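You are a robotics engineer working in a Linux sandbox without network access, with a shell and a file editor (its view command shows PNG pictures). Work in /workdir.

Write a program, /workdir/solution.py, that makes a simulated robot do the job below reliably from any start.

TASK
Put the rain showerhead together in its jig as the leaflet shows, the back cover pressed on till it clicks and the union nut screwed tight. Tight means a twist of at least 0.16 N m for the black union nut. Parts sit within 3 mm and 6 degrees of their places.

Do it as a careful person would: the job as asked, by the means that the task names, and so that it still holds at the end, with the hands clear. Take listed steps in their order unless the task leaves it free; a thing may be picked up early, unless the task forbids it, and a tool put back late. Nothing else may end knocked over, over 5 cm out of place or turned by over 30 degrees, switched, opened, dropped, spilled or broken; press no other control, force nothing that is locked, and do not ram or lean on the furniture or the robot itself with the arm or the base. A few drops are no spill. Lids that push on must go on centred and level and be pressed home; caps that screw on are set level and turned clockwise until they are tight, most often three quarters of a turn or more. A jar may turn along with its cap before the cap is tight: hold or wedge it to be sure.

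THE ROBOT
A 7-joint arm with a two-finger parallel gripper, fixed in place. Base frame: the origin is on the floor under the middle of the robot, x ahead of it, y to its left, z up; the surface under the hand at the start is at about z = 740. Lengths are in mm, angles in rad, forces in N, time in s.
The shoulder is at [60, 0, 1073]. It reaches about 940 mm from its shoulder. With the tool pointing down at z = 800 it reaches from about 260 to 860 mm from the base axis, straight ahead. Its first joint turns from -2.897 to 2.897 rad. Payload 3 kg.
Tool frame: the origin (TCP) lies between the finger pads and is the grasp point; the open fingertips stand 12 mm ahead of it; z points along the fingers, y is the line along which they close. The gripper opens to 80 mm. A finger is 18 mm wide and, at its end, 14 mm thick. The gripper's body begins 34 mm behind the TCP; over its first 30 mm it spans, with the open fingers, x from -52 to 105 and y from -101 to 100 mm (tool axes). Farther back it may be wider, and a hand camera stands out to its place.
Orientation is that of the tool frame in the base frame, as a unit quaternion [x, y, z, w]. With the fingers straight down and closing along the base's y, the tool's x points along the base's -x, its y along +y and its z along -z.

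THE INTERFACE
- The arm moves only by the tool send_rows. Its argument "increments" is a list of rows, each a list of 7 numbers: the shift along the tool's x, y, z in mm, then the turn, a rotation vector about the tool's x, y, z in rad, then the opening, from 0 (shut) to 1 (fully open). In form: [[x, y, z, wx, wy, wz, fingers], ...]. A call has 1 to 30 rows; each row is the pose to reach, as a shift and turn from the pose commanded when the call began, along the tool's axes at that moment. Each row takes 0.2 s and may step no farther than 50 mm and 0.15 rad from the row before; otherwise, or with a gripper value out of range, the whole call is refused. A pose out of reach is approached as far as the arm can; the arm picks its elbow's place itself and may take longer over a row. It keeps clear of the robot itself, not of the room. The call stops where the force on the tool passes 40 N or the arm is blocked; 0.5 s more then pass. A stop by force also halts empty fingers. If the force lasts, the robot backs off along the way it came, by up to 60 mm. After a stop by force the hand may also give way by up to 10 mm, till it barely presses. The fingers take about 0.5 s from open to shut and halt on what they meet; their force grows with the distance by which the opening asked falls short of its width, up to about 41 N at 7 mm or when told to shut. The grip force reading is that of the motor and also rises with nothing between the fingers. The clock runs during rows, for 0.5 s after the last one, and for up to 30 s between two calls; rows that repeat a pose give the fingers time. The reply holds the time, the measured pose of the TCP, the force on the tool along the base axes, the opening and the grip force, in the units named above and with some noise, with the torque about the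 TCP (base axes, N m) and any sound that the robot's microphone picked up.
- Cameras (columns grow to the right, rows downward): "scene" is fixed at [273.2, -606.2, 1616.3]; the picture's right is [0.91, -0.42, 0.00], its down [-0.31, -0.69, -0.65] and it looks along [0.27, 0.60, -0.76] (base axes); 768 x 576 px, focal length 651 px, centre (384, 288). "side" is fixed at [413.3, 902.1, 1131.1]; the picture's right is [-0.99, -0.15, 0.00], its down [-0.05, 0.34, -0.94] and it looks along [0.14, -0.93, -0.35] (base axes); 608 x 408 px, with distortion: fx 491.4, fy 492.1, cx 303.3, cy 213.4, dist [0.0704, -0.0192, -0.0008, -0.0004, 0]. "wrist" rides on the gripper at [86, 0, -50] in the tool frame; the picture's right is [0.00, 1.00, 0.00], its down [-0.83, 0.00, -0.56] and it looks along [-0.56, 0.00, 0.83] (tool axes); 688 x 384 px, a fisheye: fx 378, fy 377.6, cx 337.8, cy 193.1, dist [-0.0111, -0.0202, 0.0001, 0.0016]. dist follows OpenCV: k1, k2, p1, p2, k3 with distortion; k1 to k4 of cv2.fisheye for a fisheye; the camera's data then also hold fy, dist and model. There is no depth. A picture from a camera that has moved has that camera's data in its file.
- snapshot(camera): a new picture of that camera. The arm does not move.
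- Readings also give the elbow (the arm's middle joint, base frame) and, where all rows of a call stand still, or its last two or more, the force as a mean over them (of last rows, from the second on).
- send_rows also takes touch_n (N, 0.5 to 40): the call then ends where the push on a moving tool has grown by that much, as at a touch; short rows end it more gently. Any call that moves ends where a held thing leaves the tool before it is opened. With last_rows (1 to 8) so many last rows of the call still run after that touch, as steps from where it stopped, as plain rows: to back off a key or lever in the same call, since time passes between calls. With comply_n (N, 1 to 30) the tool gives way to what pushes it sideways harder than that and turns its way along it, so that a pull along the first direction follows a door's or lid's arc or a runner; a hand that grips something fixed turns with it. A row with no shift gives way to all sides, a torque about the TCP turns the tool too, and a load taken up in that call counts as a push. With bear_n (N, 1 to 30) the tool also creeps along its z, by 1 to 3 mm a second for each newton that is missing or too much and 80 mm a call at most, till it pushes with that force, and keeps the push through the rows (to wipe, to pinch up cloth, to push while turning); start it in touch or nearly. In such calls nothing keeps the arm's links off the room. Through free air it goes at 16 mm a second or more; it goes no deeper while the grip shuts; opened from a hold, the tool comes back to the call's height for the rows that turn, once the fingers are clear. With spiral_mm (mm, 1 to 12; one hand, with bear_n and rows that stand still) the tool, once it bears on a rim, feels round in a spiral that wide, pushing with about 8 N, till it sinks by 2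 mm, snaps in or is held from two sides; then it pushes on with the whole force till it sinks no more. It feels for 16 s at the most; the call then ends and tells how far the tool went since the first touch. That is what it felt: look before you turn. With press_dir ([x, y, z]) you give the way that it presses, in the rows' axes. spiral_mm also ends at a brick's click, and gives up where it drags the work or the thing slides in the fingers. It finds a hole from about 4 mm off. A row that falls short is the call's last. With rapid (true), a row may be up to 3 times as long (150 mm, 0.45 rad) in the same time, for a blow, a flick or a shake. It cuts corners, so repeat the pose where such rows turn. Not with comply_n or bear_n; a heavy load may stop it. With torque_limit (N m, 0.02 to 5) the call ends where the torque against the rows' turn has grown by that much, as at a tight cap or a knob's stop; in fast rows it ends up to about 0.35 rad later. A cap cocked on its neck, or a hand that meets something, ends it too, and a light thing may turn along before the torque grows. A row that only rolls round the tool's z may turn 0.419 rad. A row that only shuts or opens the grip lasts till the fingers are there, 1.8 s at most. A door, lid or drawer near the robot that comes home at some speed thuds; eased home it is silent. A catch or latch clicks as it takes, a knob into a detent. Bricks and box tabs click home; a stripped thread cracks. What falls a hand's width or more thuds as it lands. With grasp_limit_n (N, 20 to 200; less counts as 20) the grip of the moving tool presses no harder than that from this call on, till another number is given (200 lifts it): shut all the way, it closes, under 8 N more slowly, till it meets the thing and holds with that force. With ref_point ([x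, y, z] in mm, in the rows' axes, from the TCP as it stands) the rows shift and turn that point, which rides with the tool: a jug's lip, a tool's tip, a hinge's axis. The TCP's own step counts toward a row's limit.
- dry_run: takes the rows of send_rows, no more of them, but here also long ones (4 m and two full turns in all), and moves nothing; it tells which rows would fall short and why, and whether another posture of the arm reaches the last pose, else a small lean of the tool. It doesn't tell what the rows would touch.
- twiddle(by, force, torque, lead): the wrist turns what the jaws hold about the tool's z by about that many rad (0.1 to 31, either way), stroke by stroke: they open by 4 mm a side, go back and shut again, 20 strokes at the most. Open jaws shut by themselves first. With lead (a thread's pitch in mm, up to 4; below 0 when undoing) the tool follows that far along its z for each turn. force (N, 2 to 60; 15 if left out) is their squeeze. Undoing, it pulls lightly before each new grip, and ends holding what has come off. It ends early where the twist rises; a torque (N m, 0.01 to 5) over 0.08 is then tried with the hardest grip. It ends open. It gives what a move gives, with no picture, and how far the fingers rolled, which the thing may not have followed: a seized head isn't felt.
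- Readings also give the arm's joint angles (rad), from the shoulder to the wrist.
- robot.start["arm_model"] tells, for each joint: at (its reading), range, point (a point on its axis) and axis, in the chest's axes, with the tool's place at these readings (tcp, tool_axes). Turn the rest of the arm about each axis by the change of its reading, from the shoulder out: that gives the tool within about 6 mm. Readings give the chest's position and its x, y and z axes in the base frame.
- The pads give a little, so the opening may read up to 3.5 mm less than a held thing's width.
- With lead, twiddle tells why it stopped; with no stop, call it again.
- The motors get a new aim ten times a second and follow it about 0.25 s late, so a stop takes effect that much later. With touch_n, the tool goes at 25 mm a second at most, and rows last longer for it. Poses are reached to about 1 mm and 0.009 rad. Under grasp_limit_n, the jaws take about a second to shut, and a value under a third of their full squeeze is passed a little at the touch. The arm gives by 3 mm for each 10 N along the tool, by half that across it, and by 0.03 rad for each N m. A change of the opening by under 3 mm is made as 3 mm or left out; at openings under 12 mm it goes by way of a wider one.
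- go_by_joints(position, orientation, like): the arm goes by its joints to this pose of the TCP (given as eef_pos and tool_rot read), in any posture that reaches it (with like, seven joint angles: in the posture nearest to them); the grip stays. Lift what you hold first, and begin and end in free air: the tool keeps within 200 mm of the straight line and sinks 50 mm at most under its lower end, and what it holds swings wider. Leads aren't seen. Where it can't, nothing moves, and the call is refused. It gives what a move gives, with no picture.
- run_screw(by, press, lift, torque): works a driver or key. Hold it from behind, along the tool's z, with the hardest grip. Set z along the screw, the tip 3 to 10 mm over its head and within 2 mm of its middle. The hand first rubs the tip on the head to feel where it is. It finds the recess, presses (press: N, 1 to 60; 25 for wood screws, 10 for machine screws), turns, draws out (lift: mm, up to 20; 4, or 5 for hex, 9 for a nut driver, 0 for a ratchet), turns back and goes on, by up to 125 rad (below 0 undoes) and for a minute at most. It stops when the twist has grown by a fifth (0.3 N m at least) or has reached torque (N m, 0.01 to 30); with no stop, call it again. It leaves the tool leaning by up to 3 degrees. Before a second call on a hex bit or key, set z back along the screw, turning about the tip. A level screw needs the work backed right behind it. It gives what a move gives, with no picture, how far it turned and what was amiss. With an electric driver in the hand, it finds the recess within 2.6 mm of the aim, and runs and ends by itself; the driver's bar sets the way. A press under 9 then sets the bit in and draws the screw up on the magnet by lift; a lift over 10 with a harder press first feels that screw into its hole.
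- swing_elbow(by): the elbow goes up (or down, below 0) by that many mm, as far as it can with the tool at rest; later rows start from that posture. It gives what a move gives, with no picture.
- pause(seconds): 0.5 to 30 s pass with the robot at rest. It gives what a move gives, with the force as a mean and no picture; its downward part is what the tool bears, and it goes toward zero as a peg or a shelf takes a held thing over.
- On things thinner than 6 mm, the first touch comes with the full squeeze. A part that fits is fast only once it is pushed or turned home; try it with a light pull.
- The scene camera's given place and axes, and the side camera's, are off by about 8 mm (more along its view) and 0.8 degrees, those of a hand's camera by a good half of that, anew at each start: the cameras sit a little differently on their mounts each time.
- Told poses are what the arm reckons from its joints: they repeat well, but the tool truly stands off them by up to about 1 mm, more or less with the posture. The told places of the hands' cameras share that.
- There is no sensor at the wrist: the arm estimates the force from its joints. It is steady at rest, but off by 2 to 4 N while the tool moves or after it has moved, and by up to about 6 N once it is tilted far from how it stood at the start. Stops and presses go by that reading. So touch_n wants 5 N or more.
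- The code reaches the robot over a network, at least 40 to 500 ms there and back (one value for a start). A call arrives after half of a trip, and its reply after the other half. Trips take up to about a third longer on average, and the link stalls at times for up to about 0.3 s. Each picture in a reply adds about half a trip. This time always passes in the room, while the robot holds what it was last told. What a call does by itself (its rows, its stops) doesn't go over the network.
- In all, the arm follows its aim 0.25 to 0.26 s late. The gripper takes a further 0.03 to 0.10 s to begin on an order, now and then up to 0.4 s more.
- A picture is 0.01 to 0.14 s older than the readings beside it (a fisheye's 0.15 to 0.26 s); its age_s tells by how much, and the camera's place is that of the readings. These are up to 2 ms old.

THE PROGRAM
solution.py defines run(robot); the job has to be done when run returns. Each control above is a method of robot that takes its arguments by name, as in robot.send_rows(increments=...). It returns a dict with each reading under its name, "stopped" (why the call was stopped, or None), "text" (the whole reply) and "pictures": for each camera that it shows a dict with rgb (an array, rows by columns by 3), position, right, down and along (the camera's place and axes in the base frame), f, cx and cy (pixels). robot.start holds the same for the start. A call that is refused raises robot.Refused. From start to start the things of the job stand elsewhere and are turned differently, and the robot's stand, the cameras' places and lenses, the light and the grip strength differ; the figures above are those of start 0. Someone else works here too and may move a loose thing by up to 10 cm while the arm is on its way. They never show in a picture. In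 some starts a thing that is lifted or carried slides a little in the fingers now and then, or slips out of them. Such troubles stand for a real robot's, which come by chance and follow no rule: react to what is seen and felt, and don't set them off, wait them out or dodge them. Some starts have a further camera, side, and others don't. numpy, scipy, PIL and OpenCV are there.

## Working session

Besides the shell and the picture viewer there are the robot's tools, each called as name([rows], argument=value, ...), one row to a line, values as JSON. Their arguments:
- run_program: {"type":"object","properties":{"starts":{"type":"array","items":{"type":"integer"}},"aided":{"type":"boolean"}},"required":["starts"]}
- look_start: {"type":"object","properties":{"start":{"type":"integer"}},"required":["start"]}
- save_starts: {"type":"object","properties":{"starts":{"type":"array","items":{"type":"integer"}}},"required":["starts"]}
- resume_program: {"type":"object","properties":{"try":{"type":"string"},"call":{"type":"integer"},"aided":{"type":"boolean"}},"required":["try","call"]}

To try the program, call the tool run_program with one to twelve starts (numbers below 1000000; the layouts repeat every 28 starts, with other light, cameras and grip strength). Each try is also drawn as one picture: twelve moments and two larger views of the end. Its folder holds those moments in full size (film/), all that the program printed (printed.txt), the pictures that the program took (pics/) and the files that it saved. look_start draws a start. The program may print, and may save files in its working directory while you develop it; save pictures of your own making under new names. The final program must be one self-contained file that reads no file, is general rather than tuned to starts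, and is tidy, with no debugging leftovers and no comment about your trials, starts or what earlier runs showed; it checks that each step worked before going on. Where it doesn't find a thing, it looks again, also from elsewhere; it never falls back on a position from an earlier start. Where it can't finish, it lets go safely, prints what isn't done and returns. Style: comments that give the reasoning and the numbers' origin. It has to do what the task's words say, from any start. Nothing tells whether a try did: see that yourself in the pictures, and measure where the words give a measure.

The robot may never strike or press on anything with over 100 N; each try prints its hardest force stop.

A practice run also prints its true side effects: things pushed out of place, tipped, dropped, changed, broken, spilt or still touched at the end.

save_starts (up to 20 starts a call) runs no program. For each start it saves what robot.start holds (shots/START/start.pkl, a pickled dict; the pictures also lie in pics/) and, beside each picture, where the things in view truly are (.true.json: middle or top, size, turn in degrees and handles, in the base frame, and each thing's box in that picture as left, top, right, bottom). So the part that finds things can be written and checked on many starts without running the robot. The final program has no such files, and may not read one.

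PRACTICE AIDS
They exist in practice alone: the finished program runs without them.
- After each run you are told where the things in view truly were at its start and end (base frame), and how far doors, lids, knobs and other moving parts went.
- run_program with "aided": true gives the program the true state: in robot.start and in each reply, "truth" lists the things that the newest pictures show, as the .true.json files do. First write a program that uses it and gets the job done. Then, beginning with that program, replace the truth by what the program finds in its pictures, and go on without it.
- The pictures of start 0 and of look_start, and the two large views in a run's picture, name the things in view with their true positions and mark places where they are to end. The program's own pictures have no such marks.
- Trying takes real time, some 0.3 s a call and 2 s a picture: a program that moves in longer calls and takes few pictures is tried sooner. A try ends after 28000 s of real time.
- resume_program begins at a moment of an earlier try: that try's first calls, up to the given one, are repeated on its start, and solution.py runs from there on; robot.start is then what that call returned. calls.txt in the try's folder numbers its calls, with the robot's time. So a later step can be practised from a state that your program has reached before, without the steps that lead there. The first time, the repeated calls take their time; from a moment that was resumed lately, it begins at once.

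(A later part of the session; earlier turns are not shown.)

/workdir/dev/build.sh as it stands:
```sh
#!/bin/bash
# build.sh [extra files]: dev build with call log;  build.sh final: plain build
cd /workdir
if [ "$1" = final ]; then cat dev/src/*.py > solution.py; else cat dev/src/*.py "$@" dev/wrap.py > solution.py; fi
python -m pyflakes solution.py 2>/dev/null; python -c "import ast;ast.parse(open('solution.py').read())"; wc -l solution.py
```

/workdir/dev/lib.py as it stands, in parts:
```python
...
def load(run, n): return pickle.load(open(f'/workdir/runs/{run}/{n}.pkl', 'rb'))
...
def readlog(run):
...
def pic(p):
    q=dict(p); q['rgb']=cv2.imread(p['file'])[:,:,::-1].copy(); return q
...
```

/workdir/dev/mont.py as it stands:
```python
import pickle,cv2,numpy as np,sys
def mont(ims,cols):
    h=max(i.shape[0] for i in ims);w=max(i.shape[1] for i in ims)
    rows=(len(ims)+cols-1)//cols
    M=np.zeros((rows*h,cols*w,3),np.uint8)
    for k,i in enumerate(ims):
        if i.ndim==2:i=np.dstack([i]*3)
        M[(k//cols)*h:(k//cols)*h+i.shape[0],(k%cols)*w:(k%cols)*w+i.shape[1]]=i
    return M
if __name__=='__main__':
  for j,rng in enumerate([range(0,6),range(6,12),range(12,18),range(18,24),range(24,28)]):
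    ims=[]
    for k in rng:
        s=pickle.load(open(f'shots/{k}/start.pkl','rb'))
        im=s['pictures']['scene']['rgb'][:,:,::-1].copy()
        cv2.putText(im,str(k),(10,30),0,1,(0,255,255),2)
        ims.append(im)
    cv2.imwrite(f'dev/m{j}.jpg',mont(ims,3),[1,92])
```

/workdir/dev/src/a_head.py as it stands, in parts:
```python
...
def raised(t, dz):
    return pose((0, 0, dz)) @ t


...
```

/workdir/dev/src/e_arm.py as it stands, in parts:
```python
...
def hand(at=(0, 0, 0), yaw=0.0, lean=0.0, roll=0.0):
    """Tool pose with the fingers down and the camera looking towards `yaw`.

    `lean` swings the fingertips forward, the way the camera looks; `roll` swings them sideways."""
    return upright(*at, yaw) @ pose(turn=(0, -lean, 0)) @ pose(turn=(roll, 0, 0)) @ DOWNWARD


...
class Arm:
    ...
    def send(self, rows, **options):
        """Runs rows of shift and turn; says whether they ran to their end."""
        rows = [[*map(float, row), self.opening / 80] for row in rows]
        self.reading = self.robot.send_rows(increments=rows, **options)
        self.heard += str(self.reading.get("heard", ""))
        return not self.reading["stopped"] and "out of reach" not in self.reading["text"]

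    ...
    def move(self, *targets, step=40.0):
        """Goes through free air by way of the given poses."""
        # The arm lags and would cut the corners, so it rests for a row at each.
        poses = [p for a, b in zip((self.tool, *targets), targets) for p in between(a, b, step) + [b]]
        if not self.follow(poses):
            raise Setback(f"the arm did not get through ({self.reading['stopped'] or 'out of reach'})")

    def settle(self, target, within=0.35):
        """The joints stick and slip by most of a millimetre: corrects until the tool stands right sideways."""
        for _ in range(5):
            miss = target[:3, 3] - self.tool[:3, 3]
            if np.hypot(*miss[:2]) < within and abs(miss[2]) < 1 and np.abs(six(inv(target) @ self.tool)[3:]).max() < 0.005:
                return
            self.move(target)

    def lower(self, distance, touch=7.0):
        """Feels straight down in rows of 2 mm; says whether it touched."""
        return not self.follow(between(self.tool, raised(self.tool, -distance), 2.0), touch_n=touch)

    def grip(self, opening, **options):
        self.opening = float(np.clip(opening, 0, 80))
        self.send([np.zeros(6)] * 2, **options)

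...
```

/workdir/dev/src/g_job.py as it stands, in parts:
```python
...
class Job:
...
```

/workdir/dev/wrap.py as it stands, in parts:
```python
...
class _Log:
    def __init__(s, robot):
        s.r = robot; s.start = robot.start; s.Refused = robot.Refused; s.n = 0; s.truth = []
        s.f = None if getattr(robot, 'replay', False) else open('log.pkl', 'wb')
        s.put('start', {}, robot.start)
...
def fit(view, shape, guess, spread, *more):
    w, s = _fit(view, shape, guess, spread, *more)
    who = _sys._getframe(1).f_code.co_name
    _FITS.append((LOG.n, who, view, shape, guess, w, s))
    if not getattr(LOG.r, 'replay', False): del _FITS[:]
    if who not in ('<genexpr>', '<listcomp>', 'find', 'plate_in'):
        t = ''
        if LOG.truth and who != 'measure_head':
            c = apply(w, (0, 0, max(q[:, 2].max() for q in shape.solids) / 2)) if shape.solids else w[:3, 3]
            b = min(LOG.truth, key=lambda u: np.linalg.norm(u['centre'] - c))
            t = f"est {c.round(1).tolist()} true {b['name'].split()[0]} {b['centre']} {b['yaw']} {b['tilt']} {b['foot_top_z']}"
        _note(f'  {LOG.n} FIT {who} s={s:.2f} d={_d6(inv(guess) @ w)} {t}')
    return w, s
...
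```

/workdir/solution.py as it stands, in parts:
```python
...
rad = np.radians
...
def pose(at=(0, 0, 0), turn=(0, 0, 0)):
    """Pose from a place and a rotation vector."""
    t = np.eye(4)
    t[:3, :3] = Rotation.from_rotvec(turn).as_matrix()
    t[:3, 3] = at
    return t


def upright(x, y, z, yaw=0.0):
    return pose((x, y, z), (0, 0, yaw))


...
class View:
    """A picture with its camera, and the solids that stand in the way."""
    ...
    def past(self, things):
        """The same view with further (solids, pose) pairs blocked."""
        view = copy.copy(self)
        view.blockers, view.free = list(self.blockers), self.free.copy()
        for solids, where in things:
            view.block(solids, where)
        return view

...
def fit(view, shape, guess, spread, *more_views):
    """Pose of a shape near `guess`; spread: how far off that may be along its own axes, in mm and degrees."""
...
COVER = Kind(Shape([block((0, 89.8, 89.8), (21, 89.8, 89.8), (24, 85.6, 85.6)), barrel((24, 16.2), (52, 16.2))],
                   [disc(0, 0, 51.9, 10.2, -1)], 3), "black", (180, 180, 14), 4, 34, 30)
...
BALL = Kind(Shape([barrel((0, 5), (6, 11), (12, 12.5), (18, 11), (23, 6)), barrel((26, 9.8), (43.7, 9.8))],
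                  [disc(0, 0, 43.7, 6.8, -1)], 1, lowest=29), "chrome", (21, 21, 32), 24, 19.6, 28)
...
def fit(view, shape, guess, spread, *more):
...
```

```bash
cd /workdir; ls -la runs/012_start6/ | head -12; ls runs/013_start0/pics | grep png | tr '\n' ' '; python - <<'E'
exec(open('/workdir/dev/lib.py').read())
L=readlog('012_start6')
for n,kw,r in L[:4]:
    print(n,{k:(type(v).__name__,len(pickle.dumps(v))) for k,v in r.items()})
E
```

```text
total 1452
drwxr-xr-x  4 agent agent    4096 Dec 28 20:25 .
drwxr-xr-x 20 agent agent    4096 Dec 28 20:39 ..
-rw-r--r--  1 agent agent    1436 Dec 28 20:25 cal.pkl
-rw-r--r--  1 agent agent     497 Jan  1  1970 calls.txt
drwxr-xr-x  2 agent agent    4096 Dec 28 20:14 film
-rw-r--r--  1 agent agent 1345908 Jan  1  1970 film.png
-rw-r--r--  1 agent agent   76795 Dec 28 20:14 log.pkl
drwxr-xr-x  2 agent agent    4096 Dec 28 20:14 pics
-rw-r--r--  1 agent agent     487 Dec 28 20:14 printed.txt
-rw-r--r--  1 agent agent   29064 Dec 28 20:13 solution.py
000_scene.png 000_side.png 000_wrist.png 002_scene.png 005_wrist.png 007_wrist.png 010_wrist.png 013_wrist.png 015_wrist.png 018_wrist.png 024_wrist.png 026_wrist.png 029_wrist.png 031_wrist.png 034_wrist.png 036_wrist.png 040_wrist.png 043_wrist.png 049_wrist.png 051_wrist.png 059_wrist.png 061_wrist.png 064_wrist.png 066_wrist.png 069_wrist.png 071_wrist.png 080_wrist.png 083_wrist.png 094_wrist.png 097_wrist.png 099_wrist.png 105_wrist.png 107_wrist.png 116_wrist.png 118_wrist.png 121_wrist.png 126_wrist.png 128_wrist.png 139_wrist.png 142_wrist.png 144_wrist.png 149_wrist.png 151_wrist.png 160_wrist.png 162_wrist.png 164_wrist.png 172_wrist.png 174_wrist.png 185_wrist.png 198_wrist.png 200_wrist.png 203_wrist.png 208_wrist.png 210_wrist.png 217_wrist.png 219_wrist.png 221_wrist.png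 227_wrist.png 230_wrist.png 241_wrist.png 243_wrist.png 245_wrist.png 249_wrist.png 251_wrist.png 262_wrist.png start {'stopped': ('NoneType', 4), 'text': ('str', 382), 'time': ('float', 21), 'eef_pos': ('list', 43), 'tool_rot': ('list', 52), 'ft_force': ('list', 43), 'moment': ('list', 43), 'grip_width': ('float', 21), 'grip_force': ('float', 21), 'joint angles': ('list', 79), 'elbow': ('list', 43), 'chest position': ('list', 43), 'chest axes': ('list', 109), 'truth': ('list', 1367), 'pictures': ('dict', 1434), 'arm_model': ('dict', 877)}
send_rows {'stopped': ('NoneType', 4), 'text': ('str', 457), 'time': ('float', 21), 'eef_pos': ('list', 43), 'tool_rot': ('list', 52), 'ft_force': ('list', 43), 'moment': ('list', 43), 'grip_width': ('float', 21), 'grip_force': ('float', 21), 'joint angles': ('list', 79), 'elbow': ('list', 43), "joints allow a turn about the tool's z of": ('list', 34), 'chest position': ('list', 43), 'chest axes': ('list', 109), 'truth': ('list', 1630), 'pictures': ('dict', 5)}
snapshot {'stopped': ('NoneType', 4), 'text': ('str', 20), 'taken': ('str', 15), 'truth': ('list', 1630), 'pictures': ('dict', 595)}
send_rows {'stopped': ('NoneType', 4), 'text': ('str', 442), 'time': ('float', 21), 'eef_pos': ('list', 43), 'tool_rot': ('list', 52), 'ft_force': ('list', 43), 'moment': ('list', 43), 'grip_width': ('float', 21), 'grip_force': ('float', 21), 'joint angles': ('list', 79), 'elbow': ('list', 43), "joints allow a turn about the tool's z of": ('list', 34), 'chest position': ('list', 43), 'chest axes': ('list', 109), 'truth': ('list', 1630), 'pictures': ('dict', 5)}
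```

```bash
cd /workdir; cat runs/013_start0/pics/262_wrist.json; echo; find / -name "log.pkl" -newer runs/013_start0/solution.py 2>/dev/null; cat > dev/t8.py <<'E'
exec(open('/workdir/dev/lib.py').read())
import time
p=json.load(open('/workdir/runs/013_start0/pics/262_wrist.json')); p['file']='/workdir/runs/013_start0/pics/262_wrist.png'
print(p.keys())
mount=pose((1.8,.6,-9.3),rad([-.3,-.3,-.3]))
t=time.time()
v=View(pic(p),mount,27.6)
plate=upright(643.3,5.7,750.3,rad(90.2))
v2=v.past([(BALL.shape.solids,plate@upright(0,0,58))])
print(time.time()-t)
print(fit(v2,COVER.shape,plate@upright(0,0,12.3,rad(-90)),(0.8, 0.8, 0.6, 0.2, 0.2, 0.4))[1],time.time()-t)
E
timeout 100 python dev/t8.py; ulimit -a | head -20
```

```text
{"position": [550.9, -48.3, 975.2], "right": [-0.5032, 0.8642, 0.0016], "down": [0.7138, 0.4146, 0.5645], "along": [0.4871, 0.2852, -0.8255], "f": 378.0, "cx": 337.8, "cy": 193.1, "fy": 377.6, "dist": [-0.0111, -0.0202, 0.0001, 0.0016], "model": "fisheye", "age_s": 0.162}
dict_keys(['position', 'right', 'down', 'along', 'f', 'cx', 'cy', 'fy', 'dist', 'model', 'age_s', 'file'])
0.03585529327392578
0.9179707247889117 0.26770973205566406
real-time non-blocking time  (microseconds, -R) unlimited
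core file size              (blocks, -c) 0
data seg size               (kbytes, -d) unlimited
scheduling priority                 (-e) 0
file size                   (blocks, -f) unlimited
pending signals                     (-i) 15873
max locked memory           (kbytes, -l) 8192
max memory size             (kbytes, -m) unlimited
open files                          (-n) 20000
pipe size                (512 bytes, -p) 8
POSIX message queues         (bytes, -q) 819200
real-time priority                  (-r) 0
stack size                  (kbytes, -s) 8192
cpu time                   (seconds, -t) unlimited
max user processes                  (-u) 15873
virtual memory              (kbytes, -v) unlimited
file locks                          (-x) unlimited
```

```bash
cd /workdir; sed -i "s/getattr(robot, 'replay', False) else/getattr(robot, 'replay', False) is True else/; s/if not getattr(LOG.r, 'replay', False): del/if getattr(LOG.r, 'replay', False) is not True: del/" dev/wrap.py; grep -n replay dev/wrap.py; sed -n '/^28 take/,/^46 take/p;/^145 put/,/^169 take/p;/^186 take/,/^208 take/p' runs/013_start0/dev.txt | grep " t=" | sed 's/stopped in row/row/; s/: the force on the tool changed by as much as was asked; the commanded pos//' | cut -c1-170
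```

```text
3:# ======== development only: records every call so that a try can be replayed offline
13:        s.f = None if getattr(robot, 'replay', False) is True else open('log.pkl', 'wb')
41:    if getattr(LOG.r, 'replay', False) is not True: del _FITS[:]
   29 t=96 move<travel<look_from n=20  p=[693.3, 173.7, 1066.8] F=[-1.4, -0.2, -0.4] Mz=0.11 w=22.2/0.0   
   30 t=99 move<travel<look_from n=10  p=[713.4, 229.7, 853.1] F=[0.5, 0.6, -0.5] Mz=0.1 w=22.2/0.1   
   32 t=102 move<travel<look_from n=7  p=[711.2, 230.3, 794.9] F=[-0.9, -1.7, -0.9] Mz=0.1 w=22.2/0.0   
   34 t=104 move<settle<take n=2  p=[710.3, 229.1, 773.7] F=[-2.1, -0.3, -1.3] Mz=0.09 w=22.2/0.1   
   35 t=105 move<settle<take n=2  p=[711.0, 229.7, 773.9] F=[-2.4, 0.2, -0.9] Mz=0.05 w=22.2/0.0   
   36 t=108 lower<take<run n=7 {'touch_n': 7.0} p=[711.1, 230.3, 760.2] F=[-1.3, -0.6, 0.1] Mz=0.18 w=22.2/0.1   
   37 t=109 grip<take<run n=2  p=[711.4, 230.2, 759.5] F=[-1.0, -0.5, -0.1] Mz=0.17 w=8.6/41.2   
   39 t=113 move<travel<put n=13  p=[579.2, 5.5, 802.0] F=[-0.5, -1.1, 0.2] Mz=0.13 w=8.6/40.9   
   41 t=115 move<settle<put n=2  p=[580.4, 6.1, 780.0] F=[0.3, 0.6, -0.5] Mz=-0.01 w=8.6/41.0   
   42 t=117 lower<put<run n=5 {'touch_n': 7.0} p=[580.4, 5.9, 775.2] F=[-0.3, -0.4, 0.4] Mz=0.02 w=8.6/41.5  STOP row 5 
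   43 t=118 grip<put<run n=2  p=[580.4, 5.9, 775.1] F=[0.9, -0.5, -0.7] Mz=0.05 w=12.6/0.0   
   44 t=120 move<put<run n=3  p=[579.4, 5.9, 835.0] F=[-0.3, 0.3, -0.5] Mz=0.12 w=12.6/0.2   
   45 t=122 move<travel<look_from n=7  p=[644.1, -13.4, 871.3] F=[-0.9, 0.1, -1.4] Mz=0.03 w=12.6/0.1   
   146 t=285 move<travel<put n=16  p=[643.1, 6.3, 831.9] F=[0.8, -1.2, -2.2] Mz=0.09 w=33.6/41.2   
   148 t=287 move<settle<put n=2  p=[643.0, 6.0, 810.4] F=[-0.8, -1.3, -1.1] Mz=0.02 w=33.6/41.2   
   149 t=288 move<settle<put n=2  p=[644.0, 6.7, 811.1] F=[-0.1, -1.3, -1.1] Mz=-0.03 w=33.6/40.9   
   150 t=289 move<settle<put n=2  p=[643.6, 5.4, 811.6] F=[-0.5, -1.2, -1.4] Mz=0.02 w=33.6/41.3   
   151 t=290 move<settle<put n=2  p=[644.1, 6.7, 810.7] F=[-0.6, -1.4, -1.6] Mz=0.06 w=33.6/41.3   
   152 t=292 move<settle<put n=2  p=[642.7, 6.3, 811.3] F=[-0.6, -1.8, -2.0] Mz=0.04 w=33.6/41.1   
   153 t=294 lower<put<run n=6 {'touch_n': 7.0} p=[643.5, 5.5, 804.2] F=[0.5, -0.8, 0.8] Mz=0.1 w=33.6/40.9  STOP row 6 
   154 t=295 grip<put<run n=2  p=[642.7, 6.0, 804.2] F=[0.7, -1.0, 0.5] Mz=0.1 w=41.6/0.1   
   155 t=296 move<put<run n=3  p=[642.9, 6.4, 864.3] F=[1.0, -1.4, 0.4] Mz=0.12 w=41.6/0.0   
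   156 t=298 move<travel<look_from n=6  p=[623.2, 6.0, 878.2] F=[0.2, 0.5, -0.6] Mz=0.11 w=41.6/0.0   
   158 t=301 move<travel<press_cover n=7  p=[642.4, 4.8, 833.6] F=[-1.1, 0.0, 0.4] Mz=0.12 w=44.6/0.0   
   159 t=303 move<settle<press_cover n=2  p=[643.3, 6.3, 803.5] F=[-1.1, -0.1, 1.3] Mz=0.09 w=44.6/0.1   
   160 t=304 lower<press_cover<run n=5 {'touch_n': 7.0} p=[644.7, 6.3, 799.7] F=[-1.7, -0.4, 1.7] Mz=0.07 w=44.6/0.0  STOP row 5 
   161 t=306 press_cover<run<run n=3  p=[644.7, 6.1, 799.5] F=[-2.6, -0.2, 4.8] Mz=0.08 w=44.4/0.0   
   162 t=307 press_cover<run<run n=3  p=[644.7, 6.3, 799.4] F=[-1.8, -0.7, 8.7] Mz=0.07 w=44.4/0.0   
   163 t=309 press_cover<run<run n=3  p=[644.7, 6.1, 799.3] F=[-2.6, 0.5, 12.9] Mz=0.08 w=44.4/0.1   
   164 t=310 press_cover<run<run n=3  p=[644.9, 6.2, 799.3] F=[-5.4, -0.7, 17.5] Mz=0.1 w=44.4/0.0   
   165 t=311 press_cover<run<run n=3  p=[645.0, 6.2, 799.2] F=[-6.1, 0.7, 21.7] Mz=0.11 w=44.4/0.0   
   166 t=313 press_cover<run<run n=3  p=[645.0, 6.2, 798.8] F=[-8.1, 0.8, 25.7] Mz=0.08 w=44.4/0.0 snap  
   167 t=314 press_cover<run<run n=2  p=[643.7, 5.6, 808.9] F=[-0.9, -0.6, -0.9] Mz=0.0 w=44.6/0.0 pop  
   168 t=316 move<travel<look_from n=7  p=[623.0, 6.1, 879.1] F=[0.7, 1.2, 0.4] Mz=0.06 w=44.6/0.1   
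   187 t=349 move<travel<look_from n=19  p=[698.9, -161.0, 850.2] F=[-2.1, -0.9, 0.5] Mz=0.11 w=32.8/0.2   
   189 t=352 move<travel<look_from n=7  p=[697.7, -163.6, 790.9] F=[0.1, -0.5, 0.2] Mz=0.13 w=32.8/0.1   
   191 t=354 move<settle<take n=2  p=[698.4, -163.2, 769.8] F=[-0.9, 0.1, -1.1] Mz=0.16 w=32.8/0.0   
   192 t=355 move<settle<take n=2  p=[697.4, -163.6, 769.7] F=[-0.7, 0.2, -0.9] Mz=0.12 w=32.8/0.2   
   193 t=357 lower<take<run n=8 {'touch_n': 7.0} p=[697.7, -164.0, 755.8] F=[-0.5, 1.3, 1.1] Mz=0.19 w=32.8/0.1   
   194 t=358 grip<take<run n=2  p=[697.6, -163.9, 755.8] F=[-0.4, 1.3, 1.3] Mz=0.19 w=15.2/3.6   
   196 t=364 move<travel<put n=20  p=[643.0, 6.0, 855.5] F=[0.0, -0.6, -0.8] Mz=0.12 w=15.2/3.7   
   197 t=365 move<travel<put n=1  p=[644.1, 5.5, 855.4] F=[-0.4, -0.1, -1.0] Mz=0.08 w=15.2/3.3   
   199 t=367 move<settle<put n=2  p=[643.5, 5.8, 834.8] F=[-0.1, -0.6, -1.1] Mz=0.03 w=15.2/3.7   
   200 t=368 move<settle<put n=2  p=[644.2, 5.3, 834.6] F=[-0.5, -0.7, -0.7] Mz=0.07 w=15.2/4.1   
   201 t=369 move<settle<put n=2  p=[643.6, 5.9, 834.4] F=[-0.5, -0.3, -0.7] Mz=0.08 w=15.2/4.1   
   202 t=370 move<settle<put n=2  p=[643.5, 5.9, 834.4] F=[-0.4, -0.3, -0.8] Mz=0.07 w=15.2/4.2   
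   203 t=371 move<settle<put n=2  p=[644.9, 5.5, 834.2] F=[-0.2, -0.2, -0.9] Mz=0.06 w=15.2/3.7   
   204 t=373 lower<put<run n=4 {'touch_n': 7.0} p=[644.9, 5.5, 827.7] F=[-0.9, -0.1, 1.4] Mz=0.07 w=15.2/3.9   
   205 t=374 grip<put<run n=2  p=[644.9, 5.5, 827.7] F=[-0.6, -0.1, 0.3] Mz=0.08 w=27.2/0.1   
   206 t=376 move<put<run n=3  p=[644.4, 5.5, 887.2] F=[-0.4, -0.5, -0.3] Mz=0.17 w=27.2/0.2   
   207 t=378 move<travel<look_from n=10  p=[677.4, 25.2, 871.7] F=[0.8, -0.5, -0.9] Mz=-0.01 w=27.2/0.0   
```

```bash
cd /workdir; ls runs; grep -il "snap\|pop" runs/*/printed.txt; grep -i -B6 -A6 "snap\|pop" runs/*/printed.txt | cut -c1-220 | head -70
```

```text
003_start24
004_start24
005_start8
006_start8
007_start8
008_start8
009_start8
010_start8
011_start8
012_start16
012_start19
012_start2
012_start21
012_start23
012_start25
012_start26
012_start6
013_start0
runs/006_start8/printed.txt
runs/006_start8/printed.txt-GO [642.9 -93.6 800. ] -> time=140.6 eef_pos=[643.1, -93.7, 805.7] tool_rot=[-0.003, 1.0, -0.004, 0.0] ft_force=[-3.2, -2.1, 10.2] mean force=[-3.23, -2.06, 10.2] moment=[-0.03, -0.15, 0.22] g
runs/006_start8/printed.txt-   TRUTH shower back cover [643.0, -93.0, 789.0] 90.0 0 [762.0, 815.0]
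runs/006_start8/printed.txt-GO [642.9 -93.6 797. ] -> time=142.4 eef_pos=[643.2, -93.7, 805.7] tool_rot=[-0.003, 1.0, -0.004, 0.001] ft_force=[-5.7, -1.9, 16.5] mean force=[-5.75, -1.78, 16.43] moment=[-0.02, -0.14, 0.22
runs/006_start8/printed.txt-   TRUTH shower back cover [643.0, -93.0, 789.0] 90.0 0 [762.0, 815.0]
runs/006_start8/printed.txt-GO [642.9 -93.6 794. ] -> time=144.3 eef_pos=[643.4, -93.6, 805.7] tool_rot=[-0.003, 1.0, -0.004, 0.002] ft_force=[-8.6, -1.4, 22.7] mean force=[-8.63, -1.37, 22.78] moment=[-0.04, -0.14, 0.26
runs/006_start8/printed.txt-   TRUTH shower back cover [643.0, -93.0, 789.0] 90.0 0 [762.0, 815.0]
runs/006_start8/printed.txt:GO [642.9 -93.6 791. ] -> time=146.2 eef_pos=[644.2, -93.7, 804.9] tool_rot=[-0.002, 1.0, -0.005, 0.004] ft_force=[-8.6, -1.1, 27.8] mean force=[-8.7, -1.0, 27.72] moment=[-0.04, -0.13, 0.22] 
runs/006_start8/printed.txt-   TRUTH shower back cover [644.0, -93.0, 788.0] 90.0 0 [761.0, 815.0]
runs/006_start8/printed.txt-GO [642.9 -93.6 788. ] -> time=148.0 eef_pos=[644.6, -93.5, 803.4] tool_rot=[-0.001, 1.0, -0.005, 0.004] ft_force=[-7.4, -0.4, 30.0] mean force=[-7.47, -0.46, 30.0] moment=[-0.05, -0.02, 0.11]
runs/006_start8/printed.txt-   TRUTH shower back cover [644.0, -93.0, 788.0] 90.0 0 [761.0, 815.0]
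runs/006_start8/printed.txt-GO [644.6 -93.5 803.4] -> time=149.1 eef_pos=[644.3, -93.5, 803.4] tool_rot=[0.0, 1.0, -0.005, 0.002] ft_force=[0.7, -2.2, -0.4] moment=[-0.07, -0.22, 0.08] grip_width=33.7 grip_force=36.8
runs/006_start8/printed.txt-GO [644.6 -93.5 803.4] -> time=150.2 eef_pos=[644.2, -92.7, 803.3] tool_rot=[0.0, 1.0, -0.005, 0.002] ft_force=[-0.8, -0.5, 0.0] mean force=[-0.46, -0.84, -0.22] moment=[-0.01, -0.16, 0.03] gr
runs/006_start8/printed.txt-GO [643. -94. 900.] -> time=151.6 eef_pos=[642.1, -93.3, 900.2] tool_rot=[-0.001, 1.0, -0.004, 0.002] ft_force=[-0.9, -1.5, -1.3] moment=[0.02, -0.17, 0.02] grip_width=55.7 grip_force=0.0
```

```bash
cd /workdir; cat > dev/x1.py <<'E'

def run(robot):
    job=Job(robot); arm=job.arm
    job.plate=upright(642.8,5.7,750.3,rad(90.2)); arm.opening=41.6
    def say(tag):
        r=arm.reading
        t=[u for u in r.get('truth',[]) if 'cover' in u['name']]
        print(tag,r['eef_pos'],r['ft_force'],r.get('heard',''),r['stopped'] or '',t and (t[0]['centre'],t[0]['foot_top_z'],t[0]['tilt']))
    tool=hand((642.6,5.4,786.5+12),0)
    arm.opening=44
    arm.move(raised(tool,35))
    for extra in (0,0,1,2,3):
        arm.heard=''
        arm.settle(raised(tool,5),0.8); arm.lower(9); say('touch')
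        pushed=0
        while 'snap' not in arm.heard and pushed<18:
            pushed+=2; arm.send([(0,0,1,0,0,0),(0,0,2,0,0,0),(0,0,2,0,0,0)])
        say('pushed %d'%pushed)
        for k in range(extra):
            pushed+=2; arm.send([(0,0,1,0,0,0),(0,0,2,0,0,0),(0,0,2,0,0,0)]); say('  more')
        arm.send([(0,0,-pushed-10,0,0,0)]*2); say('off')
    print(arm.reading['text'])
E
dev/build.sh dev/x1.py
```

```text
1165 solution.py
```

resume_program(try="013_start0", call=157, aided=true)

```text
start 0: the program ran to its end; ended at 381 s after 61 calls; force stops 1, the hardest at 42 N; side effects: none; picture: runs/014_start0/film.png
truly, at the start (base frame, mm): grey nozzle strip middle [481.0, 259.0, 747.0], turned 135.0 degrees; blue nozzle strip middle [610.0, 227.0, 747.0], turned -98.0 degrees; blue nozzle strip middle [485.0, 82.0, 747.0], turned -116.0 degrees; grey nozzle strip middle [711.0, 229.0, 747.0], turned 105.0 degrees; white water spreader middle [499.0, 400.0, 745.0], turned 99.0 degrees; green flow limiter middle [417.0, -190.0, 746.0], turned 107.0 degrees; red strainer washer middle [698.0, -163.0, 745.0], turned 150.0 degrees; chrome ball joint middle [472.0, -70.0, 762.0], turned -150.0 degrees; shower back cover middle [624.0, -354.0, 766.0], turned -97.0 degrees; black union nut middle [637.0, -145.0, 754.0], turned 134.0 degrees
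truly, at the end (base frame, mm): grey nozzle strip middle [706.0, 5.0, 761.0], turned 90.0 degrees; blue nozzle strip middle [668.0, 5.0, 761.0], turned -90.0 degrees; blue nozzle strip middle [620.0, 5.0, 761.0], turned -90.0 degrees; grey nozzle strip middle [581.0, 5.0, 761.0], turned 90.0 degrees; white water spreader middle [644.0, 6.0, 774.0], turned 90.0 degrees; green flow limiter middle [417.0, -190.0, 746.0], turned 107.0 degrees; red strainer washer middle [698.0, -163.0, 745.0], turned 150.0 degrees; chrome ball joint middle [472.0, -70.0, 762.0], turned -150.0 degrees; shower back cover middle [644.0, 6.0, 789.0], turned -90.0 degrees; black union nut middle [637.0, -145.0, 754.0], turned 134.0 degrees; shower face plate middle [643.0, 6.0, 764.0], turned -90.0 degrees; showerhead leaflet middle [945.0, 130.0, 873.0], turned -89.0 degrees
, [761.0, 815.0], 0)
off [642.6, 5.7, 809.3] [-0.3, -1.5, 0.7] pop  ([644.0, 6.0, 789.0], [762.0, 815.0], 0)
touch [642.5, 6.1, 799.5] [-0.3, -0.6, 1.2]  stopped in row 4: the force on the tool changed by as much as was asked; the commanded pose now lies on the row's line, as far along as the tool got ([644.0, 6.0, 789.0], [762.0, 815.0], 0)
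pushed 12 [642.7, 6.0, 798.9] [-9.8, -0.5, 26.0] snap  ([644.0, 6.0, 788.0], [761.0, 815.0], 0)
  more [642.6, 6.0, 798.8] [-11.5, -0.5, 30.4]   ([644.0, 6.0, 788.0], [761.0, 815.0], 0)
off [642.3, 5.4, 808.8] [-0.9, -0.7, 0.1] pop  ([644.0, 6.0, 789.0], [762.0, 815.0], 0)
touch [643.8, 5.5, 799.6] [-1.1, -0.9, 2.0]  stopped in row 5: the force on the tool changed by as much as was asked; the commanded pose now lies on the row's line, as far along as the tool got ([644.0, 6.0, 789.0], [762.0, 815.0], 0)
pushed 12 [643.6, 5.4, 799.0] [-8.7, -1.1, 26.6] snap  ([644.0, 6.0, 788.0], [761.0, 815.0], 0)
  more [643.6, 5.4, 798.9] [-9.6, -0.9, 29.3]   ([644.0, 6.0, 788.0], [761.0, 815.0], 0)
  more [643.6, 5.5, 798.9] [-11.4, -0.9, 33.8]   ([644.0, 6.0, 788.0], [761.0, 815.0], 0)
off [643.2, 4.9, 809.0] [-0.8, -0.5, 1.2] pop  ([644.0, 6.0, 789.0], [762.0, 815.0], 0)
touch [641.4, 5.0, 799.7] [-0.3, -0.3, 0.6]  stopped in row 4: the force on the tool changed by as much as was asked; the commanded pose now lies on the row's line, as far along as the tool got ([644.0, 6.0, 789.0], [762.0, 815.0], 0)
pushed 12 [642.0, 5.1, 799.1] [-9.6, 0.3, 25.6] snap  ([644.0, 6.0, 788.0], [761.0, 815.0], 0)
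  more [641.9, 5.1, 799.0] [-11.3, 0.3, 30.1]   ([644.0, 6.0, 788.0], [761.0, 815.0], 0)
  more [641.9, 5.1, 798.9] [-13.2, 0.4, 34.5]   ([644.0, 6.0, 788.0], [761.0, 815.0], 0)
  more [642.7, 4.7, 799.5] [-1.2, 0.2, 4.6] pop stopped in row 2: the force on the tool passed its limit at 42 N (the readings are from after the stop); the commanded pose is now the measured one ([644.0, 6.0, 789.0], [762.0, 815.0], 0)
off [642.5, 5.5, 825.8] [0.8, -0.1, -0.4]   ([644.0, 6.0, 789.0], [762.0, 815.0], 0)
time: 381.3
eef_pos: [642.5, 5.5, 825.8]
tool_rot: [0.002, 1.0, 0.0, 0.001]
ft_force: [0.8, -0.1, -0.4]
moment: [0.04, 0.06, 0.09]
grip_width: 44.6
grip_force: 0.1
joint angles: [0.45, 0.536, -0.431, 2.082, 0.387, 0.597, -0.25]
elbow: [277.8, 66.9, 1306.0]
joints allow a turn about the tool's z of: [2.618, -4.363]
chest position: [-0.0, -0.0, 1072.9]
chest axes: [[1.0, 0.0, 0.0], [0.0, 1.0, 0.0], [0.0, 0.0, 1.0]]
stops so far: 1, the hardest at 42 N
```

```bash
cd /workdir; grep TRUTH runs/006_start8/printed.txt | tail -14 | cut -c1-120; grep -h "plate" runs/00[5-9]*/printed.txt | cut -c1-150 | sort | uniq -c | head -5; cat > dev/x1.py <<'E'

def run(robot):
    job=Job(robot); arm=job.arm
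    job.plate=upright(642.8,5.7,750.3,rad(90.2)); arm.opening=41.6
    def say(tag):
        r=arm.reading
        t=[u for u in r.get('truth',[]) if 'cover' in u['name']]
        print(tag,r['eef_pos'],r['ft_force'],r.get('heard',''),(r['stopped'] or '')[:0],t and t[0]['foot_top_z'])
    def press(extra=1):
        arm.heard=''; pushed=0
        while 'snap' not in arm.heard and pushed<16:
            pushed+=2; arm.send([(0,0,1,0,0,0),(0,0,2,0,0,0),(0,0,2,0,0,0)])
        say('pushed %d'%pushed)
        for k in range(extra):
            pushed+=2; arm.send([(0,0,1,0,0,0),(0,0,2,0,0,0),(0,0,2,0,0,0)])
        for k in range(pushed//2+1):
            arm.send([(0,0,-1,0,0,0),(0,0,-2,0,0,0),(0,0,-2,0,0,0)])
            if arm.reading.get('heard'): say('  up')
        say('off')
    tool=hand((642.6,5.4,786.5+12),0)
    arm.opening=44
    arm.move(raised(tool,35))
    arm.settle(raised(tool,5),0.8); arm.lower(9); press()
    # by the neck
    arm.move(raised(tool,5)); arm.grip(0); press(); arm.grip(44); say('open')
    # with bear_n
    arm.settle(raised(tool,5),0.8); arm.lower(9)
    arm.send([np.zeros(6)]*30,bear_n=30); say('bear')
    arm.send([(0,0,-k,0,0,0) for k in range(1,21)]); say('off')
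E
dev/build.sh dev/x1.py
```

```text
   TRUTH white water spreader [643.0, -93.0, 793.0] 90.0 0 [787.0, 798.0]
   TRUTH white water spreader [643.0, -93.0, 775.0] 90.0 0 [770.0, 781.0]
   TRUTH white water spreader [643.0, -93.0, 775.0] 90.0 1 [769.0, 781.0]
   TRUTH shower face plate [643.0, -94.0, 764.0] -90.0 0 [750.0, 779.0]
   TRUTH shower back cover [647.0, -418.0, 854.0] 130.0 0 [828.0, 881.0]
   TRUTH shower back cover [642.0, -92.0, 807.0] 90.0 0 [780.0, 835.0]
   TRUTH shower back cover [643.0, -93.0, 789.0] 90.0 0 [762.0, 816.0]
   TRUTH shower back cover [643.0, -93.0, 789.0] 90.0 0 [762.0, 815.0]
   TRUTH shower back cover [643.0, -93.0, 789.0] 90.0 0 [762.0, 815.0]
   TRUTH shower back cover [643.0, -93.0, 789.0] 90.0 0 [762.0, 815.0]
   TRUTH shower back cover [643.0, -93.0, 789.0] 90.0 0 [762.0, 815.0]
   TRUTH shower back cover [644.0, -93.0, 788.0] 90.0 0 [761.0, 815.0]
   TRUTH shower back cover [644.0, -93.0, 788.0] 90.0 0 [761.0, 815.0]
   TRUTH shower back cover [644.0, -93.0, 788.0] 90.0 0 [761.0, 815.0]
      2    TRUTH shower face plate [642.0, -94.0, 764.0] -90.0 0 [750.0, 779.0]
     17    TRUTH shower face plate [643.0, -94.0, 764.0] -90.0 0 [750.0, 779.0]
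1172 solution.py
```

resume_program(try="013_start0", call=157, aided=true)

```text
start 0: the program ran to its end; ended at 368 s after 43 calls; force stops 0; side effects: none; picture: runs/015_start0/film.png
truly, at the start (base frame, mm): grey nozzle strip middle [481.0, 259.0, 747.0], turned 135.0 degrees; blue nozzle strip middle [610.0, 227.0, 747.0], turned -98.0 degrees; blue nozzle strip middle [485.0, 82.0, 747.0], turned -116.0 degrees; grey nozzle strip middle [711.0, 229.0, 747.0], turned 105.0 degrees; white water spreader middle [499.0, 400.0, 745.0], turned 99.0 degrees; green flow limiter middle [417.0, -190.0, 746.0], turned 107.0 degrees; red strainer washer middle [698.0, -163.0, 745.0], turned 150.0 degrees; chrome ball joint middle [472.0, -70.0, 762.0], turned -150.0 degrees; shower back cover middle [624.0, -354.0, 766.0], turned -97.0 degrees; black union nut middle [637.0, -145.0, 754.0], turned 134.0 degrees
truly, at the end (base frame, mm): green flow limiter middle [417.0, -190.0, 746.0], turned 107.0 degrees; red strainer washer middle [698.0, -163.0, 745.0], turned 150.0 degrees; chrome ball joint middle [472.0, -70.0, 762.0], turned -150.0 degrees; shower back cover middle [644.0, 5.0, 788.0], turned -90.0 degrees; black union nut middle [637.0, -145.0, 754.0], turned 134.0 degrees; shower face plate middle [643.0, 6.0, 764.0], turned -90.0 degrees; showerhead leaflet middle [945.0, 130.0, 873.0], turned -89.0 degrees
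pushed 12 [643.0, 5.5, 798.9] [-8.6, -1.1, 27.2] snap  [761.0, 815.0]
  up [642.3, 5.7, 799.7] [-0.5, -0.9, 1.1] pop  [762.0, 815.0]
off [642.5, 5.6, 801.3] [-0.9, -0.9, 0.8]   [762.0, 815.0]
pushed 12 [642.9, 5.6, 803.1] [-10.0, 1.7, 25.4] snap  [761.0, 815.0]
off [642.6, 5.6, 805.0] [-0.8, 0.8, -0.6]   [763.0, 818.0]
open [642.9, 5.3, 805.5] [-0.9, -1.5, 0.8]   [761.0, 815.0]
bear [642.8, 5.7, 798.7] [-12.2, 0.4, 31.0]   [761.0, 815.0]
off [642.8, 5.5, 806.3] [-0.8, -0.2, 1.1]   [761.0, 815.0]
```

```bash
cd /workdir; python - <<'E'
s=open('dev/x1.py').read()
s=s[:s.index("    arm.settle(raised(tool,5),0.8); arm.lower(9); press()")]
s+='''    def failed(): return 'pop' in arm.heard or 'snap' not in arm.heard
    arm.settle(raised(tool,5),0.8); arm.lower(9); arm.heard=''
    arm.send([np.zeros(6)]*20,bear_n=30); say('bear')
    arm.send([(0,0,-k,0,0,0) for k in range(1,8)]); say('off')
    if not failed(): return
    print('turned 90')
    t2=tool@pose(turn=(0,0,-np.pi/2)); arm.move(raised(tool,35),raised(t2,35)); arm.settle(raised(t2,5),0.8); arm.lower(9); press()
    if not failed(): return
    print('tips and grip')
    arm.move(raised(t2,35),raised(tool,35))
    arm.settle(raised(tool,5),0.8); arm.lower(9); arm.grip(0); press(); arm.grip(44); say('open')
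    if not failed(): return
    print('neck')
    arm.move(raised(tool,5)); arm.grip(0); press(); arm.grip(44); say('open')
'''
s=s.replace("range(pushed//2+1)","range(pushed//2)")
open('dev/x1.py','w').write(s)
E
dev/build.sh dev/x1.py
```

```text
1179 solution.py
```

resume_program(try="013_start0", call=157, aided=true)

```text
start 0: the program ran to its end; ended at 310 s after 5 calls; force stops 0; side effects: rain cover is still touched; picture: runs/016_start0/film.png
truly, at the start (base frame, mm): grey nozzle strip middle [481.0, 259.0, 747.0], turned 135.0 degrees; blue nozzle strip middle [610.0, 227.0, 747.0], turned -98.0 degrees; blue nozzle strip middle [485.0, 82.0, 747.0], turned -116.0 degrees; grey nozzle strip middle [711.0, 229.0, 747.0], turned 105.0 degrees; white water spreader middle [499.0, 400.0, 745.0], turned 99.0 degrees; green flow limiter middle [417.0, -190.0, 746.0], turned 107.0 degrees; red strainer washer middle [698.0, -163.0, 745.0], turned 150.0 degrees; chrome ball joint middle [472.0, -70.0, 762.0], turned -150.0 degrees; shower back cover middle [624.0, -354.0, 766.0], turned -97.0 degrees; black union nut middle [637.0, -145.0, 754.0], turned 134.0 degrees
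truly, at the end (base frame, mm): green flow limiter middle [417.0, -190.0, 746.0], turned 107.0 degrees; red strainer washer middle [698.0, -163.0, 745.0], turned 150.0 degrees; chrome ball joint middle [472.0, -70.0, 762.0], turned -150.0 degrees; shower back cover middle [644.0, 5.0, 788.0], turned -90.0 degrees; black union nut middle [637.0, -145.0, 754.0], turned 134.0 degrees; shower face plate middle [644.0, 6.0, 764.0], turned -90.0 degrees; showerhead leaflet middle [945.0, 130.0, 873.0], turned -89.0 degrees
bear [643.2, 5.1, 798.7] [-9.7, -0.8, 30.0] snap  [761.0, 815.0]
off [643.2, 5.1, 798.8] [-3.7, -1.0, 14.5]   [761.0, 815.0]
```

```bash
cd /workdir; sed -i 's/for k in range(1,8)\]); say/for k in range(1,20)]); say/' dev/x1.py; dev/build.sh dev/x1.py
```

```text
1179 solution.py
```

resume_program(try="013_start0", call=157, aided=true)

```text
start 0: the program ran to its end; ended at 394 s after 59 calls; force stops 0; side effects: none; picture: runs/017_start0/film.png
truly, at the start (base frame, mm): grey nozzle strip middle [481.0, 259.0, 747.0], turned 135.0 degrees; blue nozzle strip middle [610.0, 227.0, 747.0], turned -98.0 degrees; blue nozzle strip middle [485.0, 82.0, 747.0], turned -116.0 degrees; grey nozzle strip middle [711.0, 229.0, 747.0], turned 105.0 degrees; white water spreader middle [499.0, 400.0, 745.0], turned 99.0 degrees; green flow limiter middle [417.0, -190.0, 746.0], turned 107.0 degrees; red strainer washer middle [698.0, -163.0, 745.0], turned 150.0 degrees; chrome ball joint middle [472.0, -70.0, 762.0], turned -150.0 degrees; shower back cover middle [624.0, -354.0, 766.0], turned -97.0 degrees; black union nut middle [637.0, -145.0, 754.0], turned 134.0 degrees
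truly, at the end (base frame, mm): green flow limiter middle [417.0, -190.0, 746.0], turned 107.0 degrees; red strainer washer middle [698.0, -163.0, 745.0], turned 150.0 degrees; chrome ball joint middle [472.0, -70.0, 762.0], turned -150.0 degrees; shower back cover middle [644.0, 5.0, 788.0], turned -90.0 degrees; black union nut middle [637.0, -145.0, 754.0], turned 134.0 degrees; shower face plate middle [643.0, 6.0, 764.0], turned -90.0 degrees; showerhead leaflet middle [945.0, 130.0, 873.0], turned -89.0 degrees
bear [643.2, 5.1, 798.7] [-9.7, -0.8, 30.0] snap  [761.0, 815.0]
off [642.5, 5.8, 805.5] [-0.7, -1.0, -0.1] pop  [762.0, 815.0]
turned 90
pushed 12 [643.5, 5.7, 798.8] [-7.4, 1.7, 25.4] snap  [761.0, 815.0]
  up [643.2, 5.7, 799.8] [-1.1, 0.5, 2.3] pop  [762.0, 815.0]
off [643.2, 5.7, 799.8] [-1.1, 0.5, 2.3] pop  [762.0, 815.0]
tips and grip
pushed 12 [643.4, 5.8, 799.0] [-9.4, 1.4, 27.5] snap  [761.0, 815.0]
off [643.4, 5.5, 799.1] [-0.1, -0.9, 1.2]   [761.0, 815.0]
open [643.3, 5.5, 799.6] [-0.3, -0.6, 2.2] pop  [762.0, 815.0]
neck
pushed 12 [642.5, 5.5, 802.9] [-9.9, 1.5, 27.3] snap  [761.0, 815.0]
off [642.3, 5.5, 802.7] [1.5, 2.0, 0.5]   [761.0, 815.0]
open [642.3, 5.0, 803.5] [0.4, -0.9, 0.3]   [761.0, 815.0]
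```

```bash
cd /workdir; python - <<'E'
s=open('dev/x1.py').read()
s=s[:s.index("    arm.settle(raised(tool,5),0.8); arm.lower(9); arm.heard=''")]
s+='''    top=raised(tool,29)
    arm.move(raised(top,20)); 
    for op in (0,13):
        print('neck top',op)
        arm.grip(op); arm.settle(raised(top,5),0.8); arm.lower(9); say('touch'); press(); arm.move(raised(top,20)); say('up')
        if not failed(): return
    print('neck, turned 90, high grip')
    arm.grip(44); t2=tool@pose(turn=(0,0,-np.pi/2)); arm.move(raised(t2,40),raised(t2,10)); arm.settle(raised(t2,10)); arm.grip(0); say('grip'); press(2); arm.grip(44); say('open')
'''
open('dev/x1.py','w').write(s)
E
dev/build.sh dev/x1.py
```

```text
1174 solution.py
```

resume_program(try="013_start0", call=157, aided=true)

```text
start 0: the program ran to its end; ended at 331 s after 24 calls; force stops 0; side effects: none; picture: runs/018_start0/film.png
truly, at the start (base frame, mm): grey nozzle strip middle [481.0, 259.0, 747.0], turned 135.0 degrees; blue nozzle strip middle [610.0, 227.0, 747.0], turned -98.0 degrees; blue nozzle strip middle [485.0, 82.0, 747.0], turned -116.0 degrees; grey nozzle strip middle [711.0, 229.0, 747.0], turned 105.0 degrees; white water spreader middle [499.0, 400.0, 745.0], turned 99.0 degrees; green flow limiter middle [417.0, -190.0, 746.0], turned 107.0 degrees; red strainer washer middle [698.0, -163.0, 745.0], turned 150.0 degrees; chrome ball joint middle [472.0, -70.0, 762.0], turned -150.0 degrees; shower back cover middle [624.0, -354.0, 766.0], turned -97.0 degrees; black union nut middle [637.0, -145.0, 754.0], turned 134.0 degrees
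truly, at the end (base frame, mm): green flow limiter middle [417.0, -190.0, 746.0], turned 107.0 degrees; red strainer washer middle [698.0, -163.0, 745.0], turned 150.0 degrees; chrome ball joint middle [472.0, -70.0, 762.0], turned -150.0 degrees; shower back cover middle [644.0, 6.0, 788.0], turned -90.0 degrees; black union nut middle [637.0, -145.0, 754.0], turned 134.0 degrees; shower face plate middle [643.0, 6.0, 764.0], turned -90.0 degrees; showerhead leaflet middle [945.0, 130.0, 873.0], turned -89.0 degrees
neck top 0
touch [642.7, 5.3, 827.7] [-0.3, -0.5, 1.0]   [762.0, 815.0]
pushed 12 [643.4, 5.3, 827.1] [-8.7, 1.0, 24.8] snap  [761.0, 815.0]
off [643.2, 5.3, 827.2] [-0.8, -0.4, 1.4]   [761.0, 815.0]
up [642.2, 5.1, 847.9] [-0.3, -0.3, 0.2]   [761.0, 815.0]
```

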